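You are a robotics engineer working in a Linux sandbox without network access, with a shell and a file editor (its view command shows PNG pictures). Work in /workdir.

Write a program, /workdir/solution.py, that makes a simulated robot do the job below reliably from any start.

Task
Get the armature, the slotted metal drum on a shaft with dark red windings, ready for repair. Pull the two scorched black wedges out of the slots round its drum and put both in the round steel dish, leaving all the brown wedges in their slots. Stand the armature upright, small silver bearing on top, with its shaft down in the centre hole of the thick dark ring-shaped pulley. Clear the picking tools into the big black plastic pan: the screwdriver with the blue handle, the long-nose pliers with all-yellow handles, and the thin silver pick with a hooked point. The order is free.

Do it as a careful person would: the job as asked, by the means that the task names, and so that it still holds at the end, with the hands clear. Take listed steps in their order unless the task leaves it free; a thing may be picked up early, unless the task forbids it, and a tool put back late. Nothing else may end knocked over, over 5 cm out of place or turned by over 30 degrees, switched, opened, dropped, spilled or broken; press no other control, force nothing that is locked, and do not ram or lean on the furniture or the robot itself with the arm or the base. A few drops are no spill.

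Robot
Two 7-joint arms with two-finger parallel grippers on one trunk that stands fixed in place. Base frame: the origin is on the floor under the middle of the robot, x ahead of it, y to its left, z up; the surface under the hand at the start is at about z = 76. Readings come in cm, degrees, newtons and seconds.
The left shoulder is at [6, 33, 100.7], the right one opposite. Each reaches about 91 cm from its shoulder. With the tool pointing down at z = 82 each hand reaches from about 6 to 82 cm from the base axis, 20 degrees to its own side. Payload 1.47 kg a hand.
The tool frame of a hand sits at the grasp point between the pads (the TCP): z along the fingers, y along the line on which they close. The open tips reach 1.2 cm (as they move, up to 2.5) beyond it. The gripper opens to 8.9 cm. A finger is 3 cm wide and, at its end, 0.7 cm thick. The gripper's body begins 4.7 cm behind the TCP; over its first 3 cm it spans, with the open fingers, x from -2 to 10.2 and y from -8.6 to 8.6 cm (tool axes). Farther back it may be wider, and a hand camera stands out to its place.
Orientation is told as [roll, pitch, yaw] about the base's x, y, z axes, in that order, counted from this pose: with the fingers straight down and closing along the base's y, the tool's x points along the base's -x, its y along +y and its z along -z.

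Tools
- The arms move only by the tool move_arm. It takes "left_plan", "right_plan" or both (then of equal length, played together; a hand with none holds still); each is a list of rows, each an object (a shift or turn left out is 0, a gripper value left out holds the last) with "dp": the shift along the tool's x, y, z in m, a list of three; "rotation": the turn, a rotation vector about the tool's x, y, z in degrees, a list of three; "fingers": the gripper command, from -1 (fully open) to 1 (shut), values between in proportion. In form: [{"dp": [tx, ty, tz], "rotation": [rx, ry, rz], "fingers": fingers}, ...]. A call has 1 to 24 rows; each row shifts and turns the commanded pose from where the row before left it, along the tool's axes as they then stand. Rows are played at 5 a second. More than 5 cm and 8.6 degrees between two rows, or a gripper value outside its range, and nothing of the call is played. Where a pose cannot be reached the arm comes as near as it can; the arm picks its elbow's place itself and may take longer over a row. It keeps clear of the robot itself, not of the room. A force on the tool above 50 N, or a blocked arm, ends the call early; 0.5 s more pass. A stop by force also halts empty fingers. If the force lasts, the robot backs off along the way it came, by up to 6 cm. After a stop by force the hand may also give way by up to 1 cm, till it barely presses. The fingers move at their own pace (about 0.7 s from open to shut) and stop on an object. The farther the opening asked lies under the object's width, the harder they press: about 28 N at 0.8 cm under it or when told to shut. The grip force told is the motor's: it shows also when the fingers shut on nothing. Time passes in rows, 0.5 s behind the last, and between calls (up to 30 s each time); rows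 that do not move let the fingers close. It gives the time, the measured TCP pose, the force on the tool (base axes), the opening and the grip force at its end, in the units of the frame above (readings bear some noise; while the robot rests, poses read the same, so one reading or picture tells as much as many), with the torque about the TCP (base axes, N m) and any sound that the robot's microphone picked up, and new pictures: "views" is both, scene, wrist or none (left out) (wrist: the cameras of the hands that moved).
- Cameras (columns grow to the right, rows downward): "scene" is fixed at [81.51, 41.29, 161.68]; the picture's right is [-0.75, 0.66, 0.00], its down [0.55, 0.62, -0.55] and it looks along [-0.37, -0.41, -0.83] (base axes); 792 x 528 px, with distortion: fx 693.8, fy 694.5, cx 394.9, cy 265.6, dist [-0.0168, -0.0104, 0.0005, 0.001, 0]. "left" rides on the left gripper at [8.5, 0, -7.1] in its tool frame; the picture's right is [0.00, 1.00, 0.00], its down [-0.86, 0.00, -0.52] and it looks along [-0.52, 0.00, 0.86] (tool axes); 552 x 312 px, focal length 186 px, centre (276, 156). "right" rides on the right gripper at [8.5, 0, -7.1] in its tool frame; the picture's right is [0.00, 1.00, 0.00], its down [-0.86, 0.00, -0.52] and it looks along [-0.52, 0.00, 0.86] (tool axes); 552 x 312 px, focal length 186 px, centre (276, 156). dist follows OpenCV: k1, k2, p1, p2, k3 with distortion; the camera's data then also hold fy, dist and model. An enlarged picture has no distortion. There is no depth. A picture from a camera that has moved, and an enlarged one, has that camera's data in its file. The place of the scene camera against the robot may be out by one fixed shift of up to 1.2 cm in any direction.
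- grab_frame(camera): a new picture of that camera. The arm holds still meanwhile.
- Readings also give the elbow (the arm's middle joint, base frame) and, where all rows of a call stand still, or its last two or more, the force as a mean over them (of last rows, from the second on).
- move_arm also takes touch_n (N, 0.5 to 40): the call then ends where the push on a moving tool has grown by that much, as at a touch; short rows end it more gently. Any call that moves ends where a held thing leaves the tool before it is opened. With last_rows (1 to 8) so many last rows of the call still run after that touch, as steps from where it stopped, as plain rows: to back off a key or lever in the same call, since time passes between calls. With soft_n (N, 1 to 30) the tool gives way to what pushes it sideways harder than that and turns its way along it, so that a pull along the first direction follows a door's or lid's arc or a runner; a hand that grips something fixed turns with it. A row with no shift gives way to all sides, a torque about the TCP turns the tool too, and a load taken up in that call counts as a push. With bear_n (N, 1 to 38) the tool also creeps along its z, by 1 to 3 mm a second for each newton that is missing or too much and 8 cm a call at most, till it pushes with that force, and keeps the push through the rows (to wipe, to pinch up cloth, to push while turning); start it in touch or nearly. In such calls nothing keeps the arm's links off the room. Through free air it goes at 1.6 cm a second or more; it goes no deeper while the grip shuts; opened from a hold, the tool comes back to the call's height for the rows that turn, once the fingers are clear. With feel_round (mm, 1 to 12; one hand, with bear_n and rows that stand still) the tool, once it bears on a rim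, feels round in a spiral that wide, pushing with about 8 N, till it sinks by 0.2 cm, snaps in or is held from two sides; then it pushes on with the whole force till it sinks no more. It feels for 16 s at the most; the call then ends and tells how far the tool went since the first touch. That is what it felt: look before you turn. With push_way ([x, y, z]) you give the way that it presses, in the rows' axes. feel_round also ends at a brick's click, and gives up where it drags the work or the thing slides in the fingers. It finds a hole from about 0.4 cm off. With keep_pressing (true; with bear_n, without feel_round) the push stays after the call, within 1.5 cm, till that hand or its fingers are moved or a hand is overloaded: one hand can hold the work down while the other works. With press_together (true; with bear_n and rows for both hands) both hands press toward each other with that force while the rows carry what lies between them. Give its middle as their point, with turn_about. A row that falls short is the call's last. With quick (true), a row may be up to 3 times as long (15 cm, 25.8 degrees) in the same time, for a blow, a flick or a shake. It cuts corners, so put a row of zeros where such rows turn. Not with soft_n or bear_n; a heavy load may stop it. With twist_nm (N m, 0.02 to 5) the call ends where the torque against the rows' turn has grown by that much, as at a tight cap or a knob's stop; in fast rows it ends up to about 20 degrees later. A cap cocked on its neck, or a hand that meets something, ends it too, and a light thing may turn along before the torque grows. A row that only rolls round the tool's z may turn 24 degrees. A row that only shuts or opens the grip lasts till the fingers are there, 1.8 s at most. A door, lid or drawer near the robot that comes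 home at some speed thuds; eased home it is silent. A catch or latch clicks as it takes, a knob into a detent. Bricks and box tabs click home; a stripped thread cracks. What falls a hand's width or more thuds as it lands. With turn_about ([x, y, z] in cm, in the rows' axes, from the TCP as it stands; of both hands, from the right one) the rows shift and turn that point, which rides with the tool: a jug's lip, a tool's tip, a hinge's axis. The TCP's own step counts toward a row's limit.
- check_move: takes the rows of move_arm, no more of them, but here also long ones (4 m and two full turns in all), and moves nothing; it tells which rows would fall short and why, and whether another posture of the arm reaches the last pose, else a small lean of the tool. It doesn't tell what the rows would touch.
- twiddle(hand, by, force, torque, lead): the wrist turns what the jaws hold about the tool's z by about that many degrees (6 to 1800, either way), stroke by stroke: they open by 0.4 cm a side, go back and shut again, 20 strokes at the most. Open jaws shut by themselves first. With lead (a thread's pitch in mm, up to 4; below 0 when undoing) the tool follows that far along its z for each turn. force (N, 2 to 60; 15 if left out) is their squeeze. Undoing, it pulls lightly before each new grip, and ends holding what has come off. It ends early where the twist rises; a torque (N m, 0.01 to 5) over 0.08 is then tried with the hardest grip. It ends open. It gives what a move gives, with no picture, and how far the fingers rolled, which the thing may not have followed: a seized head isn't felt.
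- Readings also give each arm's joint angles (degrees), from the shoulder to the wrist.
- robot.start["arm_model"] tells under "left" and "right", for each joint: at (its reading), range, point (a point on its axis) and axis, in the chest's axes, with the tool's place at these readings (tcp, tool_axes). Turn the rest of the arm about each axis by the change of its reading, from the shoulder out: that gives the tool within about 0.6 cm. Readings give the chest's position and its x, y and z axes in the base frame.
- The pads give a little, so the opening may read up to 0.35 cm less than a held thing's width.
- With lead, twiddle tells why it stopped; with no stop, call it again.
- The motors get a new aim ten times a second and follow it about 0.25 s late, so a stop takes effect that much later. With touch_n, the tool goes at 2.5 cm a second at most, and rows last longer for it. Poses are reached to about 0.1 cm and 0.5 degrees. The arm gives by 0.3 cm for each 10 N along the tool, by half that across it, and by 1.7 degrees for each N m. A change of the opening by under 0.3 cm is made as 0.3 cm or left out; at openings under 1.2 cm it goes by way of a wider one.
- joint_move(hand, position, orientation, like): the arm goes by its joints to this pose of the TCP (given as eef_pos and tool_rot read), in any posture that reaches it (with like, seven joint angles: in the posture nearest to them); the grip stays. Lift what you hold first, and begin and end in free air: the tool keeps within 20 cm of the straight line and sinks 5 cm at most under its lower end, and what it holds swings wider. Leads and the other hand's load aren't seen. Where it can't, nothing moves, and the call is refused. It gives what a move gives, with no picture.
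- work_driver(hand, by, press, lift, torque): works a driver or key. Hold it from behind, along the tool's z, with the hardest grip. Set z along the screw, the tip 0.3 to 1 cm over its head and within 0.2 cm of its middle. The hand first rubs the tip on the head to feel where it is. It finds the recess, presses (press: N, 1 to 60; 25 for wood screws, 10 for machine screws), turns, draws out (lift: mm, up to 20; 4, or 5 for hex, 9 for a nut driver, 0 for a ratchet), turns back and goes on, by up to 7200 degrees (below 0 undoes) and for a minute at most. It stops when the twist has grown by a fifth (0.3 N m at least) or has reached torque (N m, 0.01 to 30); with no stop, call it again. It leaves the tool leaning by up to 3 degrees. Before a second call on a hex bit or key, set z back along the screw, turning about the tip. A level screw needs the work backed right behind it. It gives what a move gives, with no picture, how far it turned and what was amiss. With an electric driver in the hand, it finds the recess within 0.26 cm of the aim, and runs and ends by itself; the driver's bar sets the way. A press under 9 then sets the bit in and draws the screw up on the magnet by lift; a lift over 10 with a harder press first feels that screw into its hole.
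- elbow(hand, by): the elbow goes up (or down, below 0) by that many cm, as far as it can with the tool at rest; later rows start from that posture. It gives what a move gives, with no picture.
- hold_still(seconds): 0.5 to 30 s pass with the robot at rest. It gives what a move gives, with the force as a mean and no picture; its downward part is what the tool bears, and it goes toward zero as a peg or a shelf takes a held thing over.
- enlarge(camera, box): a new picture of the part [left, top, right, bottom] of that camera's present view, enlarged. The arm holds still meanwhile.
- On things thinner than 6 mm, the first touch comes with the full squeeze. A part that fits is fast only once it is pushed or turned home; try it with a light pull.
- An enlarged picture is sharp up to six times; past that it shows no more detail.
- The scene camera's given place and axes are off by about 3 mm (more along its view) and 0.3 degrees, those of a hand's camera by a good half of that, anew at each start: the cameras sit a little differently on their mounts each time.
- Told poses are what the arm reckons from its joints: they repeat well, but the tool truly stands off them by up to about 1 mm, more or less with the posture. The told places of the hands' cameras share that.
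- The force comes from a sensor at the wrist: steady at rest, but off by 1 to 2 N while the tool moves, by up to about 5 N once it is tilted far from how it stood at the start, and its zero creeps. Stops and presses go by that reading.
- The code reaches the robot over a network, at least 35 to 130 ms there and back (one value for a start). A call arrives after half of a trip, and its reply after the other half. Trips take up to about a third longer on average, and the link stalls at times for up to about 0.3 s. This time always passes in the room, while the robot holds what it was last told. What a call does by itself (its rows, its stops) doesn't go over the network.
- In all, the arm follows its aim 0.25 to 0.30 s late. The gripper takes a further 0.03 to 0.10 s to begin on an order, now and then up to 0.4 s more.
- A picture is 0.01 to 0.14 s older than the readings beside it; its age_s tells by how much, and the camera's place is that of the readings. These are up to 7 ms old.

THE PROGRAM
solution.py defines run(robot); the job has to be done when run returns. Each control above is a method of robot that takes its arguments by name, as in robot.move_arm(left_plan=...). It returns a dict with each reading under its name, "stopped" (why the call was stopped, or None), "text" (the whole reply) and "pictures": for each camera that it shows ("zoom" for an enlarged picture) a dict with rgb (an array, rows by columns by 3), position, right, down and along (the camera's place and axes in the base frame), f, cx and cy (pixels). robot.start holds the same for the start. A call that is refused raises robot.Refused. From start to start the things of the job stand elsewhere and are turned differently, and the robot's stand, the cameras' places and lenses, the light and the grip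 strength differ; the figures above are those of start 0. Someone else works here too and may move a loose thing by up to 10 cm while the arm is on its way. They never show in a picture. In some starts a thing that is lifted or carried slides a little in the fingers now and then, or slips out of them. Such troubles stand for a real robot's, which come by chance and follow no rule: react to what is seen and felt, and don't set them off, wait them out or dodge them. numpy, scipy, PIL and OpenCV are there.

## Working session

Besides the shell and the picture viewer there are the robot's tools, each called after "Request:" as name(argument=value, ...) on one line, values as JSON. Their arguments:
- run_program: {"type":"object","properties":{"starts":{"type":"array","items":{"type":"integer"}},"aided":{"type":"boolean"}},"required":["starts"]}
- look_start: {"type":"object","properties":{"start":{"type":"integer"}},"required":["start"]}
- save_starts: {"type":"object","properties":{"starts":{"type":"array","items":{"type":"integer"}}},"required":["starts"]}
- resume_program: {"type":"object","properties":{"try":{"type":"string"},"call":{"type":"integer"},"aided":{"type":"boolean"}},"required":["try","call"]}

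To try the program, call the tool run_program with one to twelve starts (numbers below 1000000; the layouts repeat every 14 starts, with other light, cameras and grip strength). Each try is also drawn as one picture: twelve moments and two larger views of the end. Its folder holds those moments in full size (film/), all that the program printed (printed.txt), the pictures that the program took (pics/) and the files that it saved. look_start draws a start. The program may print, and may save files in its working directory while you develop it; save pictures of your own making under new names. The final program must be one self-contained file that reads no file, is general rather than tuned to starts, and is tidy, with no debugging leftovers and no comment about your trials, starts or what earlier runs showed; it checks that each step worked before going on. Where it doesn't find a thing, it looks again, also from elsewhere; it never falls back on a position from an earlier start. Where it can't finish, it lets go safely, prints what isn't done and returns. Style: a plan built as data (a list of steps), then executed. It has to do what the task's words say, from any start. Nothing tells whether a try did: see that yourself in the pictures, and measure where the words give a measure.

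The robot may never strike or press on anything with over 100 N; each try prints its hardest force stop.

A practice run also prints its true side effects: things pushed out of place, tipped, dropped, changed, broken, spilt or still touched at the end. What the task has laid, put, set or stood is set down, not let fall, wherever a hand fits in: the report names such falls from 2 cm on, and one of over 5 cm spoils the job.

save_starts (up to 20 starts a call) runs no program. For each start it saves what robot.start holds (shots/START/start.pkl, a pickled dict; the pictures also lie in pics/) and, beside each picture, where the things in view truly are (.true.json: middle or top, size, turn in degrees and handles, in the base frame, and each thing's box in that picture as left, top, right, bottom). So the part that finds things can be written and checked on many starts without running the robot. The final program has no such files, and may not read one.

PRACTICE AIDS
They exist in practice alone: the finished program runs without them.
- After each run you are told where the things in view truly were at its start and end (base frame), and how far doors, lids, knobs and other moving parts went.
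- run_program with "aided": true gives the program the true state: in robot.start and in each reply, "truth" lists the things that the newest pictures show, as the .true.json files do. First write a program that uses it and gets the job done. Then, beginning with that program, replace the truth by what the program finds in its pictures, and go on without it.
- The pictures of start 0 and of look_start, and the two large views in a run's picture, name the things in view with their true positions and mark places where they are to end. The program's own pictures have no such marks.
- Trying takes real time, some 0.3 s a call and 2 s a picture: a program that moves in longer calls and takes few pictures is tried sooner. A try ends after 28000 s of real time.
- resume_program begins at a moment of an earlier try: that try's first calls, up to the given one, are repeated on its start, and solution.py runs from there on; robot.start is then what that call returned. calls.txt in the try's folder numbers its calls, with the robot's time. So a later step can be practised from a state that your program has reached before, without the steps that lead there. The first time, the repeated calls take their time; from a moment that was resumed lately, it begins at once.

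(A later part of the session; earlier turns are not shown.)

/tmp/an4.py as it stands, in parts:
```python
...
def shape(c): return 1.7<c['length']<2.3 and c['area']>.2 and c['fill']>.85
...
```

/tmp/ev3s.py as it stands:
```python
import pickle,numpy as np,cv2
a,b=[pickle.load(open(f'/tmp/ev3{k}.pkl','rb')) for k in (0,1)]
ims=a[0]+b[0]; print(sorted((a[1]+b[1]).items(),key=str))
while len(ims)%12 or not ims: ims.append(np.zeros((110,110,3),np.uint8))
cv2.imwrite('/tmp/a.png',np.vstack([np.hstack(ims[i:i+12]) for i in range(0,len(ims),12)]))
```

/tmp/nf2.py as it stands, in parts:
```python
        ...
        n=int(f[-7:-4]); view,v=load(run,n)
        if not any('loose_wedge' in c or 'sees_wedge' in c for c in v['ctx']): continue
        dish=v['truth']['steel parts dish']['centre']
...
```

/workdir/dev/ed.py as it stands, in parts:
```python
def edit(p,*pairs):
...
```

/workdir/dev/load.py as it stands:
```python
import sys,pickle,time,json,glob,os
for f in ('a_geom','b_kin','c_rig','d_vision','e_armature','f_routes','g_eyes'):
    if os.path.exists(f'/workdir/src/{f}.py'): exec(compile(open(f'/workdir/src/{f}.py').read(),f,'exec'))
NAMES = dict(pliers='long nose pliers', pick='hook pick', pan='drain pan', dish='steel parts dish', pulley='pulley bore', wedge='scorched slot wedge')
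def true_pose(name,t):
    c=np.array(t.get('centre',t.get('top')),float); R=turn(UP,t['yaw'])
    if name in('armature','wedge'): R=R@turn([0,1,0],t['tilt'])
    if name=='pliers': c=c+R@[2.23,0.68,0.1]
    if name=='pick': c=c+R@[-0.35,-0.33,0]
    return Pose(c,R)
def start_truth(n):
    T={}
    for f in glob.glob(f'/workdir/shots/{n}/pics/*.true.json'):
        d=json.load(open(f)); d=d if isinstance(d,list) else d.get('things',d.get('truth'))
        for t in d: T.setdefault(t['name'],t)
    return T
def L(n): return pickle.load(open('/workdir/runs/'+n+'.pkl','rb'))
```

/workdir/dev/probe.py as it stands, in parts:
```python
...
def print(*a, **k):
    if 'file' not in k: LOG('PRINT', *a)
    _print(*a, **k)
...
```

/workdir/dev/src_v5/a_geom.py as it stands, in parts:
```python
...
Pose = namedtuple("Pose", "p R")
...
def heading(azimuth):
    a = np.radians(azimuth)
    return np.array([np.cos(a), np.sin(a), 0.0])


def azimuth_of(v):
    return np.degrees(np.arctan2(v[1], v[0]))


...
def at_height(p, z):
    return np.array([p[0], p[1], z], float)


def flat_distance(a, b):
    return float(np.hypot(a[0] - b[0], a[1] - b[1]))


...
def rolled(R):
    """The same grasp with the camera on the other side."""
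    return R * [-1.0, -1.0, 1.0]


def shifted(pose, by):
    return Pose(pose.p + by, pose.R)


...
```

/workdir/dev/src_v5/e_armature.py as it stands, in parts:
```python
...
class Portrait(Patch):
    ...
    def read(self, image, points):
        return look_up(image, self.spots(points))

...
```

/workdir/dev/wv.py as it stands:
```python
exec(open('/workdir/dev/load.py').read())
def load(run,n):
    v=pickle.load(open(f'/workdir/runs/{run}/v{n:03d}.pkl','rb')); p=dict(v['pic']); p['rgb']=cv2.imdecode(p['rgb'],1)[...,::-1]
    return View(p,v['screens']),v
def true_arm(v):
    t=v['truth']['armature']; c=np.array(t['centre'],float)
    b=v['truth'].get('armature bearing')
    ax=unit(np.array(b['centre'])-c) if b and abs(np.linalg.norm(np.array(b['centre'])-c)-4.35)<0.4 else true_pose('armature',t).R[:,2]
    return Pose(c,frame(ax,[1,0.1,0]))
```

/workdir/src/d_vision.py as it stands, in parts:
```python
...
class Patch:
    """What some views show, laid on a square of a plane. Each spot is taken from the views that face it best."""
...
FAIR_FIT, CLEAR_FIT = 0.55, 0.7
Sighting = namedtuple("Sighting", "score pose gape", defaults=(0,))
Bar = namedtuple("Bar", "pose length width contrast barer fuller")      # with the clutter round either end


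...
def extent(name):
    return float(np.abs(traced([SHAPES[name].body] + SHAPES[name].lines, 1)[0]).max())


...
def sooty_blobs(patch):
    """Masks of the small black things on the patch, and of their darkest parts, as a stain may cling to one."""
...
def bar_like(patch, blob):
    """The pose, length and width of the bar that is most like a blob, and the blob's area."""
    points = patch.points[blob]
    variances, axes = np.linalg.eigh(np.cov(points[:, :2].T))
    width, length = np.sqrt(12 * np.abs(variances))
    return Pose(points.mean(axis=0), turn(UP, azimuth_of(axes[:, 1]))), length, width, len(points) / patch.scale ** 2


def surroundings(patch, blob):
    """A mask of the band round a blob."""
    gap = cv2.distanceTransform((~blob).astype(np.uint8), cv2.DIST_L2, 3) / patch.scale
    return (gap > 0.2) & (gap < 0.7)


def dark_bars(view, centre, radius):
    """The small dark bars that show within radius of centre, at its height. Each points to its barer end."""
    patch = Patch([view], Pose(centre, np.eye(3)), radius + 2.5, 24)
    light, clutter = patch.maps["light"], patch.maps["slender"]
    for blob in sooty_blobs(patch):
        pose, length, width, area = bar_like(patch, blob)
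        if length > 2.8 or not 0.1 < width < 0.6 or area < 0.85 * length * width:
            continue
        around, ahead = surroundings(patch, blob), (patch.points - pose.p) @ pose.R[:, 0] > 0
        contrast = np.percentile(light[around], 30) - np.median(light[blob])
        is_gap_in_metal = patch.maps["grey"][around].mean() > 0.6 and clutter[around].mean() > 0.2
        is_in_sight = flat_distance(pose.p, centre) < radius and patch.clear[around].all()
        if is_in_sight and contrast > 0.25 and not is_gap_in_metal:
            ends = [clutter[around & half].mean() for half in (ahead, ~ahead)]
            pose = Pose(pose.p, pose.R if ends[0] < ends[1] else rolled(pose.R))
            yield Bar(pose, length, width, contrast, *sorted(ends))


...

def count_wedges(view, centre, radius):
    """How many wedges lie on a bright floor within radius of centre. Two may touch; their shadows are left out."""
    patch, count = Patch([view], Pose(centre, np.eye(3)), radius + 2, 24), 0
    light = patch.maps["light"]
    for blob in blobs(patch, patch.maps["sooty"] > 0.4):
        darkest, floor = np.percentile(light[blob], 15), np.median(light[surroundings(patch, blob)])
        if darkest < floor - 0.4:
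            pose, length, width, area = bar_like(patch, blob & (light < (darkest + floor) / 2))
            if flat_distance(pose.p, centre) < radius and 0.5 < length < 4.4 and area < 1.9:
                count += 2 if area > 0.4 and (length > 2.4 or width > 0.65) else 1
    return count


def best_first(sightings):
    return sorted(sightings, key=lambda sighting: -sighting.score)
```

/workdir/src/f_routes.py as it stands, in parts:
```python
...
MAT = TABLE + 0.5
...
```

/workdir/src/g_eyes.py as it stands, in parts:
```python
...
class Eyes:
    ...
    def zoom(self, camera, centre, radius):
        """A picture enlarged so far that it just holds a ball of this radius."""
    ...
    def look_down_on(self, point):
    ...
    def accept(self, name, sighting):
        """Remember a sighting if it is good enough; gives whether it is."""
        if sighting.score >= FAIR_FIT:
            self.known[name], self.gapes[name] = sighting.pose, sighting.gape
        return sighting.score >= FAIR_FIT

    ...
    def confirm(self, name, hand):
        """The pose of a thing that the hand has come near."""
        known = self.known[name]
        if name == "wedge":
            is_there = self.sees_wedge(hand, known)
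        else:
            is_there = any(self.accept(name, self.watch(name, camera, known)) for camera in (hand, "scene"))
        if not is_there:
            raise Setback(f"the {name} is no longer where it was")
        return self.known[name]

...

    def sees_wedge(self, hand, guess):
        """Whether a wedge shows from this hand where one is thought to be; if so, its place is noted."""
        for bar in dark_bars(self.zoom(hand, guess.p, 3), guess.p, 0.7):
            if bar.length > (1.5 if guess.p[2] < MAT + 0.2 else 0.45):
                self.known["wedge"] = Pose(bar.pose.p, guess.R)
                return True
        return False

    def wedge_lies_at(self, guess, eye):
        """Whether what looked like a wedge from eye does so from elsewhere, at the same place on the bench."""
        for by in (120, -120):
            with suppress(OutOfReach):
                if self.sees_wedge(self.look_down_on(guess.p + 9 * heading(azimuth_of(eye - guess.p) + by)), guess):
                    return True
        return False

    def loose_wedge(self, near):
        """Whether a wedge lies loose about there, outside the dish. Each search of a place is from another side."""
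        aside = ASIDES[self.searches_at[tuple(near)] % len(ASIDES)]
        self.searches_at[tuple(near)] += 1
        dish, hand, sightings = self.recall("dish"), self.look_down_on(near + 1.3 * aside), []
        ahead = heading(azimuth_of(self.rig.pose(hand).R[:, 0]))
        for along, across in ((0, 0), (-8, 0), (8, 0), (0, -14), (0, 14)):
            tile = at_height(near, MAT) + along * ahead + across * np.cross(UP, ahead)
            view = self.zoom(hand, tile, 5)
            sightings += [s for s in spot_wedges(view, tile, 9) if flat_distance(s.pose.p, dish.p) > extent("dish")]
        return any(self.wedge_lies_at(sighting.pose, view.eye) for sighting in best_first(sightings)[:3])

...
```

```bash
cd /workdir; cat > /tmp/e4.py <<'EOF'
exec(open('/workdir/dev/ed.py').read())
edit('d_vision.py',
 ('Bar = namedtuple("Bar", "pose length width contrast barer fuller")      # with the clutter round either end\n', ''),
 (("def dark_bars(view, centre, radius):", "def count_wedges("), '''# A bar's contrast to the ground round it, the share of metal in that ground, and how cluttered it is at either end.
Bar = namedtuple("Bar", "pose length width contrast metal barer fuller")


def dark_bars(view, centre, radius):
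    """The small dark bars that show within radius of centre, at its height. Each points to its barer end."""
    patch = Patch([view], Pose(centre, np.eye(3)), radius + 2.5, 24)
    light, clutter = patch.maps["light"], patch.maps["slender"]
    for blob in sooty_blobs(patch):
        pose, length, width, area = bar_like(patch, blob)
        if length > 2.8 or not 0.1 < width < 0.6 or area < 0.85 * length * width:
            continue
        around, ahead = surroundings(patch, blob), (patch.points - pose.p) @ pose.R[:, 0] > 0
        contrast, metal = np.percentile(light[around], 30) - np.median(light[blob]), patch.maps["grey"][around].mean()
        is_gap_in_metal = metal > 0.6 and clutter[around].mean() > 0.2
        is_in_sight = flat_distance(pose.p, centre) < radius and patch.clear[around].all()
        if is_in_sight and contrast > 0.25 and not is_gap_in_metal:
            ends = [clutter[around & half].mean() for half in (ahead, ~ahead)]
            pose = Pose(pose.p, pose.R if ends[0] < ends[1] else rolled(pose.R))
            yield Bar(pose, length, width, contrast, metal, *sorted(ends))


def spot_wedges(view, centre, radius):
    """The wedges within radius of centre. One that does not lie flat looks short, and its middle is higher up."""
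    found = []
    for pose, length, width, contrast, metal, barer, fuller in dark_bars(view, centre, radius):
        score = 1 - (barer + fuller + abs(length - 2)) / 2
        if 1.7 < length < 2.3 and contrast > 0.4 and score >= FAIR_FIT:
            height = 0.0
        elif barer < 0.12 and length * fuller > 0.43:                               # it leans on something
            height = 0.5
        elif fuller < 0.25 and metal < 0.07 and contrast > 0.53 and width < 0.45:   # it stands on end
            height = 1.0
        else:
            continue
        pose = shifted(pose, height * (view.eye - pose.p) / (view.eye - pose.p)[2])
        if all(flat_distance(pose.p, other.pose.p) > 1 for other in found):
            found.append(Sighting(FAIR_FIT if height else score, pose))
    return best_first(found)


'''))
edit('g_eyes.py',
 (("    def sees_wedge(self, hand, guess):", "    def loose_wedge("), '''    def wedge_lies_at(self, guess, eye):
        """Whether what looked like a wedge from eye does so from elsewhere, at the same place on the bench."""
        for by in (120, -120):
            with suppress(OutOfReach):
                view = self.zoom(self.look_down_on(guess.p + 9 * heading(azimuth_of(eye - guess.p) + by)), guess.p, 3)
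                if any(flat_distance(s.pose.p, guess.p) < 0.6 for s in spot_wedges(view, at_height(guess.p, MAT), 2)):
                    self.known["wedge"] = guess
                    return True
        return False

'''),
 ('''        if name == "wedge":
            is_there = self.sees_wedge(hand, known)
        else:
''', '''        if name == "wedge":     # its slant hides which way it points, so only its place is taken anew
            bars = list(dark_bars(self.zoom(hand, known.p, 3), known.p, 0.7))
            is_there = bars and self.accept(name, Sighting(CLEAR_FIT, Pose(bars[0].pose.p, known.R)))
        else:
'''))
EOF
python3 /tmp/e4.py; python3 /tmp/ev3.py 0 & python3 /tmp/ev3.py 1; wait; python3 /tmp/ev3s.py; sed -n '/def confirm/,/def follow/p' src/g_eyes.py
```

```text
[((np.float64(0.0), False, None), 39), ((np.float64(0.0), True, 1), 3), ((np.float64(0.0), True, 2), 384), ((np.float64(0.5), False, None), 7), ((np.float64(0.5), True, 1), 26), ((np.float64(1.0), False, None), 1), ((np.float64(1.0), True, 0), 31), ((np.float64(1.0), True, 2), 1)]
    def confirm(self, name, hand):
        """The pose of a thing that the hand has come near."""
        known = self.known[name]
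        if name == "wedge":     # its slant hides which way it points, so only its place is taken anew
            bars = list(dark_bars(self.zoom(hand, known.p, 3), known.p, 0.7))
            is_there = bars and self.accept(name, Sighting(CLEAR_FIT, Pose(bars[0].pose.p, known.R)))
        else:
            is_there = any(self.accept(name, self.watch(name, camera, known)) for camera in (hand, "scene"))
        if not is_there:
            raise Setback(f"the {name} is no longer where it was")
        return self.known[name]

    def follow(self, name, hand):
```

View /tmp/a.png

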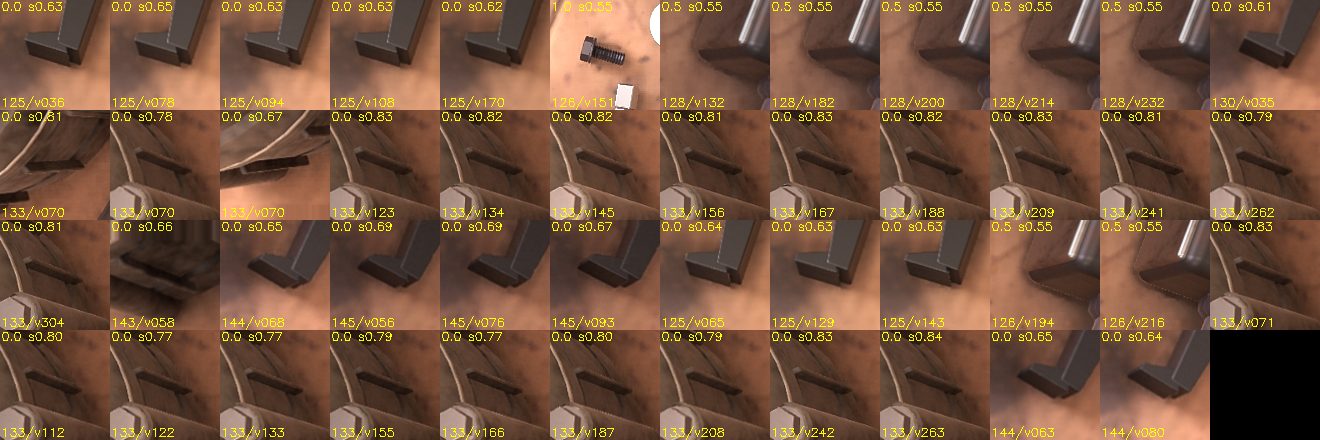

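```bash
cd /workdir; python3 - <<'EOF'
exec(open('/workdir/dev/wv.py').read())
view,v=load('036_start126',151); h,w=view.rgb.shape[:2]
ray=view.axes.T@np.array([(w/2-view.centre[0])/view.focal[0],(h/2-view.centre[1])/view.focal[1],1]); c=view.eye+ray*(MAT-view.eye[2])/ray[2]
for s in spot_wedges(view,c,9):
    print(s.score,s.pose.p,[np.round(b[1:],2).tolist() for b in dark_bars(view,at_height(s.pose.p,MAT),1.2)])
EOF
sed -n '/def loose_wedge/,/def bare_spot/p' src/g_eyes.py
```

```text
0.7690338831981051 [70.17169898 -1.3379131  76.5       ] [[1.93, 0.4, 0.71, 0.14, 0.03, 0.36], [1.88, 0.36, 0.72, 0.13, 0.03, 0.35], [1.93, 0.4, 0.71, 0.14, 0.03, 0.36], [1.92, 0.39, 0.71, 0.14, 0.03, 0.35]]
0.55 [66.4596697   1.89138605 77.5       ] [[1.03, 0.43, 0.88, 0.04, 0.22, 0.24]]
    def loose_wedge(self, near):
        """Whether a wedge lies loose about there, outside the dish. Each search of a place is from another side."""
        aside = ASIDES[self.searches_at[tuple(near)] % len(ASIDES)]
        self.searches_at[tuple(near)] += 1
        dish, hand, sightings = self.recall("dish"), self.look_down_on(near + 1.3 * aside), []
        ahead = heading(azimuth_of(self.rig.pose(hand).R[:, 0]))
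        for along, across in ((0, 0), (-8, 0), (8, 0), (0, -14), (0, 14)):
            tile = at_height(near, MAT) + along * ahead + across * np.cross(UP, ahead)
            view = self.zoom(hand, tile, 5)
            sightings += [s for s in spot_wedges(view, tile, 9) if flat_distance(s.pose.p, dish.p) > extent("dish")]
        return any(self.wedge_lies_at(sighting.pose, view.eye) for sighting in best_first(sightings)[:3])

    def bare_spot(self):
```

```bash
cd /workdir; cat > /tmp/e5.py <<'EOF'
exec(open('/workdir/dev/ed.py').read())
edit('d_vision.py',
 ('''        elif barer < 0.12 and length * fuller > 0.43:                               # it leans on something
            height = 0.5
        elif fuller < 0.25 and metal < 0.07 and contrast > 0.53 and width < 0.45:   # it stands on end
            height = 1.0
''','''        elif barer < 0.12 and length * fuller > 0.43:
            height = 0.5        # it leans on something
        elif barer < 0.15 and fuller < 0.25 and metal < 0.07 and contrast > 0.53 and width < 0.45:
            height = 1.0        # it stands on end
'''))
edit('g_eyes.py',
 ('''            sightings += [s for s in spot_wedges(view, tile, 9) if flat_distance(s.pose.p, dish.p) > extent("dish")]
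        return any(self.wedge_lies_at(sighting.pose, view.eye) for sighting in best_first(sightings)[:3])
''','''            for sighting in spot_wedges(view, tile, 9):
                is_new = all(flat_distance(sighting.pose.p, other.pose.p) > 1 for other in sightings)
                if is_new and flat_distance(sighting.pose.p, dish.p) > extent("dish"):
                    sightings.append(sighting)
        return any(self.wedge_lies_at(sighting.pose, view.eye) for sighting in best_first(sightings)[:4])
'''))
EOF
python3 /tmp/e5.py; sed -i "s/'loose_wedge' in c or 'sees_wedge' in c/'loose_wedge' in c or 'wedge_lies_at' in c or 'confirm:wedge' in c/" /tmp/nf2.py; ./build.sh dev dev/x_pose.py
```

```text
2059 solution.py
```

Request:
run_program(starts=[143,145,147,148,149], aided=true)

```text
start 143: the program ran to its end; ended at 460 s after 297 calls; force stops 0; side effects: none; picture: runs/057_start143/film.png
truly, at the start (base frame, cm): steel parts dish middle [34.4, -23.5, 78.1], turned -46.0 degrees; scorched slot wedge middle [61.6, -3.0, 83.3], turned -132.0 degrees; armature middle [62.7, -4.8, 80.2], turned -132.0 degrees; pulley bore top [75.2, -1.9, 76.8], turned -90.0 degrees; screwdriver middle [67.0, -25.1, 77.8], turned 17.0 degrees; drain pan middle [33.3, 24.6, 78.9], turned -89.0 degrees; long nose pliers middle [69.5, -29.1, 77.0], turned 14.0 degrees; hook pick middle [59.7, 1.9, 76.9], turned -32.0 degrees; compressor shaft middle [57.6, 15.4, 87.8], turned to -0.0 degrees (shut 0.0, open 360.0); compressor middle [58.0, 16.1, 82.0], turned -90.0 degrees; socket wrench middle [53.4, 5.0, 76.8], turned 4.0 degrees; cold chisel middle [62.9, 8.3, 77.0], turned 1.0 degrees; armature bearing middle [60.4, -7.4, 82.9], turned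 to -0.0 degrees (shut 0.0, open 360.0); screw middle [67.9, 12.0, 76.8], turned -60.0 degrees; 8 mm spanner middle [66.1, 2.4, 76.7], turned 147.0 degrees; short socket middle [71.5, 6.1, 77.6], turned 5.0 degrees
truly, at the end (base frame, cm): scorched slot wedge middle [34.4, -25.9, 77.5], turned 46.0 degrees; steel parts dish middle [34.4, -23.5, 78.1], turned -46.0 degrees; armature middle [74.9, -2.0, 82.3], turned 31.0 degrees; screwdriver middle [67.0, -25.1, 77.8], turned 17.0 degrees; drain pan middle [33.3, 24.6, 78.9], turned -89.0 degrees; long nose pliers middle [69.5, -29.1, 77.0], turned 14.0 degrees; hook pick middle [59.7, 1.9, 76.9], turned -32.0 degrees
truly, parts that move: compressor shaft turns from 0 (shut) to 360 (open) degrees: -0 at the start, -0 to -0 on the way, -0 at the end; armature bearing turns from 0 (shut) to 360 (open) degrees: -0 at the start, -0.3 to 1.2 on the way, -0.3 at the end; long nose pliers handle turns from 0 (shut) to 32 (open) degrees: 0 at the start, 0 to 0 on the way, 0 at the end; puller tip slides from -50 (shut) to 20 (open) mm: -0 at the start, -0 to -0 on the way, -0 at the end; puller right jaw turns from -8 (shut) to 30 (open) degrees: -0 at the start, -0 to -0 on the way, -0 at the end; pulley bearing turns from 0 (shut) to 360 (open) degrees: -0 at the start, -0 to -0 on the way, -0 at the end; puller left jaw turns from -8 (shut) to 30 (open) degrees: -0 at the start, -0 to -0 on the way, -0 at the end
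Setback on the way to 'one scorched wedge lies in the dish': the wedge slipped out of the fingers.
Setback on the way to 'one scorched wedge lies in the dish': the wedge slipped out of the fingers.
The job is done.

start 145: the program ran to its end; ended at 634 s after 414 calls; force stops 0; side effects: none; picture: runs/057_start145/film.png
truly, at the start (base frame, cm): scorched slot wedge middle [69.1, 5.1, 83.7], turned -132.0 degrees; steel parts dish middle [45.3, -31.9, 78.1], turned -3.0 degrees; scorched slot wedge middle [66.6, 7.0, 83.3], turned -132.0 degrees; armature middle [67.7, 5.2, 80.2], turned -132.0 degrees; pulley bore top [80.2, 8.1, 76.8], turned -90.0 degrees; screwdriver middle [72.0, -15.1, 77.8], turned 17.0 degrees; drain pan middle [34.1, -4.2, 78.9], turned -75.0 degrees; long nose pliers middle [74.5, -19.1, 77.0], turned 14.0 degrees; hook pick middle [64.7, 11.9, 76.9], turned -32.0 degrees; compressor shaft middle [62.6, 25.4, 87.8], turned to -0.0 degrees (shut 0.0, open 360.0); socket wrench middle [58.4, 15.0, 76.8], turned 4.0 degrees; armature bearing middle [65.4, 2.6, 82.9], turned to -0.0 degrees (shut 0.0, open 360.0); slot wedge middle [66.5, 8.1, 81.8], turned -132.0 degrees; wire scrap middle [59.5, 3.4, 76.6], turned -82.0 degrees; compressor middle [63.0, 26.1, 82.0], turned -90.0 degrees; slot wedge middle [68.3, 7.5, 82.8], turned -132.0 degrees
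truly, at the end (base frame, cm): steel parts dish middle [45.3, -31.9, 78.1], turned -3.0 degrees; armature middle [80.3, 8.1, 82.3], turned 36.0 degrees; pulley bore top [80.2, 8.1, 76.8], turned -90.0 degrees; screwdriver middle [72.0, -15.1, 77.8], turned 17.0 degrees; drain pan middle [34.1, -4.2, 78.9], turned -75.0 degrees; long nose pliers middle [74.5, -19.1, 77.0], turned 14.0 degrees; hook pick middle [64.7, 11.9, 76.9], turned -32.0 degrees
truly, parts that move: compressor shaft turns from 0 (shut) to 360 (open) degrees: -0 at the start, -0 to -0 on the way, -0 at the end; armature bearing turns from 0 (shut) to 360 (open) degrees: -0 at the start, -9.5 to -0 on the way, -9.4 at the end; long nose pliers handle turns from 0 (shut) to 32 (open) degrees: 0 at the start, 0 to 0 on the way, 0 at the end; puller tip slides from -50 (shut) to 20 (open) mm: -0 at the start, -0 to -0 on the way, -0 at the end; puller right jaw turns from -8 (shut) to 30 (open) degrees: -0 at the start, -0 to -0 on the way, -0 at the end; pulley bearing turns from 0 (shut) to 360 (open) degrees: -0 at the start, -0 to -0 on the way, 0 at the end
Setback on the way to 'one scorched wedge lies in the dish': the wedge slipped out of the fingers.
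Setback on the way to 'both scorched wedges lie in the dish': the wedge slipped out of the fingers.
Setback on the way to 'both scorched wedges lie in the dish': the fingers did not get down beside the wedge.
Setback on the way to 'both scorched wedges lie in the dish': the fingers did not get down beside the wedge.
Setback on the way to 'both scorched wedges lie in the dish': the fingers did not get down beside the wedge.
Setback on the way to 'both scorched wedges lie in the dish': the fingers did not get down beside the wedge.
The job is done.

start 147: the program ran to its end; ended at 460 s after 317 calls; force stops 0; side effects: none; picture: runs/057_start147/film.png
truly, at the start (base frame, cm): scorched slot wedge middle [64.1, 0.1, 83.7], turned -132.0 degrees; steel parts dish middle [38.5, -24.5, 78.1], turned -83.0 degrees; scorched slot wedge middle [61.6, 2.0, 83.3], turned -132.0 degrees; armature middle [62.7, 0.2, 80.2], turned -132.0 degrees; pulley bore top [75.2, 3.1, 76.8], turned -90.0 degrees; screwdriver middle [67.0, -20.1, 77.8], turned 17.0 degrees; drain pan middle [30.8, 20.9, 78.9], turned -163.0 degrees; long nose pliers middle [69.5, -24.1, 77.0], turned 14.0 degrees; hook pick middle [59.7, 6.9, 76.9], turned -32.0 degrees; armature bearing middle [60.4, -2.4, 82.9], turned to -0.0 degrees (shut 0.0, open 360.0); wire scrap middle [54.5, -1.6, 76.6], turned -82.0 degrees; compressor shaft middle [57.6, 20.4, 87.8], turned to -0.0 degrees (shut 0.0, open 360.0); extension bar middle [61.4, -5.6, 77.0], turned -164.0 degrees; deep socket middle [64.2, -9.5, 77.3], turned -129.0 degrees; slot wedge middle [64.2, 1.8, 82.9], turned -132.0 degrees; long nose pliers handle middle [68.2, -22.8, 77.0], turned to 0.0 degrees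 (shut 0.0, open 32.0)
truly, at the end (base frame, cm): scorched slot wedge middle [61.8, -4.0, 76.6], turned 71.0 degrees; steel parts dish middle [38.5, -24.5, 78.1], turned -83.0 degrees; armature middle [75.5, 3.1, 82.3], turned 27.0 degrees; screwdriver middle [67.0, -20.1, 77.8], turned 17.0 degrees; drain pan middle [30.8, 20.9, 78.9], turned -163.0 degrees; long nose pliers middle [69.5, -24.1, 77.0], turned 14.0 degrees; hook pick middle [59.7, 6.9, 76.9], turned -32.0 degrees
truly, parts that move: armature bearing turns from 0 (shut) to 360 (open) degrees: -0 at the start, -0.1 to 4.8 on the way, 4.8 at the end; compressor shaft turns from 0 (shut) to 360 (open) degrees: -0 at the start, -0 to -0 on the way, -0 at the end; long nose pliers handle turns from 0 (shut) to 32 (open) degrees: 0 at the start, 0 to 0 on the way, 0 at the end; puller tip slides from -50 (shut) to 20 (open) mm: -0 at the start, -0 to -0 on the way, -0 at the end; puller right jaw turns from -8 (shut) to 30 (open) degrees: -0 at the start, -0 to -0 on the way, -0 at the end; pulley bearing turns from 0 (shut) to 360 (open) degrees: -0 at the start, -0 to -0 on the way, 0 at the end
Setback on the way to 'one scorched wedge lies in the dish': the wedge slipped out of the fingers.
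Setback on the way to 'both scorched wedges lie in the dish': the wedge slipped out of the fingers.
Setback on the way to 'both scorched wedges lie in the dish': the fingers did not get down beside the wedge.
Lost on the way to 'both scorched wedges lie in the dish': a wedge is nowhere to be seen.
Setback on the way to 'both scorched wedges lie in the dish': the fingers did not get down beside the wedge.
Not done: both scorched wedges lie in the dish.

start 148: the program ran to its end; ended at 432 s after 297 calls; force stops 0; side effects: none; picture: runs/057_start148/film.png
truly, at the start (base frame, cm): scorched slot wedge middle [64.1, 5.1, 83.7], turned -132.0 degrees; steel parts dish middle [33.1, -14.8, 78.1], turned 59.0 degrees; scorched slot wedge middle [61.6, 7.0, 83.3], turned -132.0 degrees; armature middle [62.7, 5.2, 80.2], turned -132.0 degrees; pulley bore top [75.2, 8.1, 76.8], turned -90.0 degrees; screwdriver middle [67.0, -15.1, 77.8], turned 17.0 degrees; drain pan middle [27.7, 17.6, 78.9], turned -84.0 degrees; long nose pliers middle [69.5, -19.1, 77.0], turned 14.0 degrees; hook pick middle [59.7, 11.9, 76.9], turned -32.0 degrees; compressor shaft middle [57.6, 25.4, 87.8], turned to -0.0 degrees (shut 0.0, open 360.0); compressor middle [58.0, 26.1, 82.0], turned -90.0 degrees; socket wrench middle [53.4, 15.0, 76.8], turned 4.0 degrees; armature bearing middle [60.4, 2.6, 82.9], turned to -0.0 degrees (shut 0.0, open 360.0); cold chisel middle [62.9, 18.3, 77.0], turned 1.0 degrees; slot wedge middle [65.4, 5.2, 82.4], turned -132.0 degrees; 8 mm spanner middle [66.1, 12.4, 76.7], turned 147.0 degrees
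truly, at the end (base frame, cm): scorched slot wedge middle [60.8, 0.0, 77.3], turned -48.0 degrees; steel parts dish middle [33.1, -14.8, 78.1], turned 59.0 degrees; armature middle [75.0, 8.0, 82.3], turned 30.0 degrees; screwdriver middle [67.0, -15.1, 77.8], turned 17.0 degrees; drain pan middle [27.7, 17.6, 78.9], turned -84.0 degrees; long nose pliers middle [69.5, -19.1, 77.0], turned 14.0 degrees; hook pick middle [59.7, 11.9, 76.9], turned -32.0 degrees
truly, parts that move: compressor shaft turns from 0 (shut) to 360 (open) degrees: -0 at the start, -0 to -0 on the way, -0 at the end; armature bearing turns from 0 (shut) to 360 (open) degrees: -0 at the start, -0 to 0.1 on the way, 0.1 at the end; long nose pliers handle turns from 0 (shut) to 32 (open) degrees: 0 at the start, 0 to 0 on the way, 0 at the end; puller tip slides from -50 (shut) to 20 (open) mm: -0 at the start, -0 to -0 on the way, -0 at the end; puller right jaw turns from -8 (shut) to 30 (open) degrees: -0 at the start, -0 to -0 on the way, -0 at the end; pulley bearing turns from 0 (shut) to 360 (open) degrees: -0 at the start, -0 to -0 on the way, -0 at the end; puller left jaw turns from -8 (shut) to 30 (open) degrees: -0 at the start, -0 to -0 on the way, -0 at the end
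Setback on the way to 'one scorched wedge lies in the dish': the wedge slipped out of the fingers.
Setback on the way to 'both scorched wedges lie in the dish': the wedge slipped out of the fingers.
Lost on the way to 'both scorched wedges lie in the dish': a wedge is nowhere to be seen.
Lost on the way to 'both scorched wedges lie in the dish': a wedge is nowhere to be seen.
Not done: both scorched wedges lie in the dish.

start 149: the program ran to its end; ended at 449 s after 274 calls; force stops 0; side effects: none; picture: runs/057_start149/film.png
truly, at the start (base frame, cm): scorched slot wedge middle [64.1, 5.2, 83.7], turned -132.0 degrees; steel parts dish middle [38.9, -19.1, 78.1], turned -174.0 degrees; scorched slot wedge middle [61.6, 7.0, 83.3], turned -132.0 degrees; armature middle [62.7, 5.2, 80.2], turned -132.0 degrees; pulley bore top [75.2, 8.1, 76.8], turned -90.0 degrees; screwdriver middle [67.0, -15.1, 77.8], turned 17.0 degrees; drain pan middle [29.0, 33.1, 78.9], turned -111.0 degrees; long nose pliers middle [69.5, -19.1, 77.0], turned 14.0 degrees; hook pick middle [59.7, 11.9, 76.9], turned -32.0 degrees; armature bearing middle [60.4, 2.6, 82.9], turned to -0.0 degrees (shut 0.0, open 360.0); compressor shaft middle [57.6, 25.4, 87.8], turned to -0.0 degrees (shut 0.0, open 360.0); wire scrap middle [54.5, 3.4, 76.6], turned -82.0 degrees; extension bar middle [61.4, -0.6, 77.0], turned -164.0 degrees; deep socket middle [64.2, -4.4, 77.3], turned -129.0 degrees; slot wedge middle [64.2, 6.8, 82.9], turned -132.0 degrees; long nose pliers handle middle [68.2, -17.8, 77.0], turned to 0.0 degrees (shut 0.0, open 32.0)
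truly, at the end (base frame, cm): scorched slot wedge middle [39.5, -17.6, 77.6], turned 46.0 degrees; steel parts dish middle [38.9, -19.1, 78.1], turned -174.0 degrees; armature middle [75.1, 8.2, 82.3], turned 27.0 degrees; screwdriver middle [67.0, -15.1, 77.8], turned 17.0 degrees; drain pan middle [29.0, 33.1, 78.9], turned -111.0 degrees; long nose pliers middle [69.5, -19.1, 77.0], turned 14.0 degrees; hook pick middle [59.7, 11.9, 76.9], turned -32.0 degrees
truly, parts that move: armature bearing turns from 0 (shut) to 360 (open) degrees: -0 at the start, -0.9 to 2 on the way, 2 at the end; compressor shaft turns from 0 (shut) to 360 (open) degrees: -0 at the start, -0 to -0 on the way, -0 at the end; long nose pliers handle turns from 0 (shut) to 32 (open) degrees: 0 at the start, 0 to 0 on the way, 0 at the end; puller tip slides from -50 (shut) to 20 (open) mm: -0 at the start, -0 to -0 on the way, -0 at the end; puller right jaw turns from -8 (shut) to 30 (open) degrees: -0 at the start, -0 to -0 on the way, -0 at the end; puller screw turns from 0 (shut) to 360 (open) degrees: -0 at the start, -0 to -0 on the way, -0 at the end; pulley bearing turns from 0 (shut) to 360 (open) degrees: -0 at the start, -0 to -0 on the way, -0 at the end; puller left jaw turns from -8 (shut) to 30 (open) degrees: -0 at the start, -0 to -0 on the way, -0 at the end
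Setback on the way to 'one scorched wedge lies in the dish': the wedge slipped out of the fingers.
Setback on the way to 'both scorched wedges lie in the dish': the wedge slipped out of the fingers.
The job is done.
```

```bash
cd /workdir && ls && ls src && wc -l src/*.py && cat build.sh && ls runs | tail -20
```

```text
build.sh
dev
pics
runs
shots
solution.py
src
start0
a_geom.py
b_kin.py
c_rig.py
d_vision.py
e_armature.py
f_routes.py
g_eyes.py
h_job.py
i_plan.py
  133 src/a_geom.py
  121 src/b_kin.py
  168 src/c_rig.py
  380 src/d_vision.py
  178 src/e_armature.py
  259 src/f_routes.py
  312 src/g_eyes.py
  356 src/h_job.py
   47 src/i_plan.py
 1954 total
#!/bin/sh
# ./build.sh        -> final program;  ./build.sh dev [extra.py] -> with the probe
cd /workdir; cat src/[a-z]_*.py > solution.py
[ "$1" = dev ] && cat dev/probe.py $2 >> solution.py
python3 -c "import ast;ast.parse(open('solution.py').read())" && wc -l solution.py
054_start136
055_start137
055_start138
055_start139
055_start140
055_start141
055_start142
056_start143
056_start144
056_start145
056_start146
057_start143
057_start145
057_start147
057_start148
057_start149
dishset.pkl
dishset2.pkl
looseset.pkl
wset.pkl
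```

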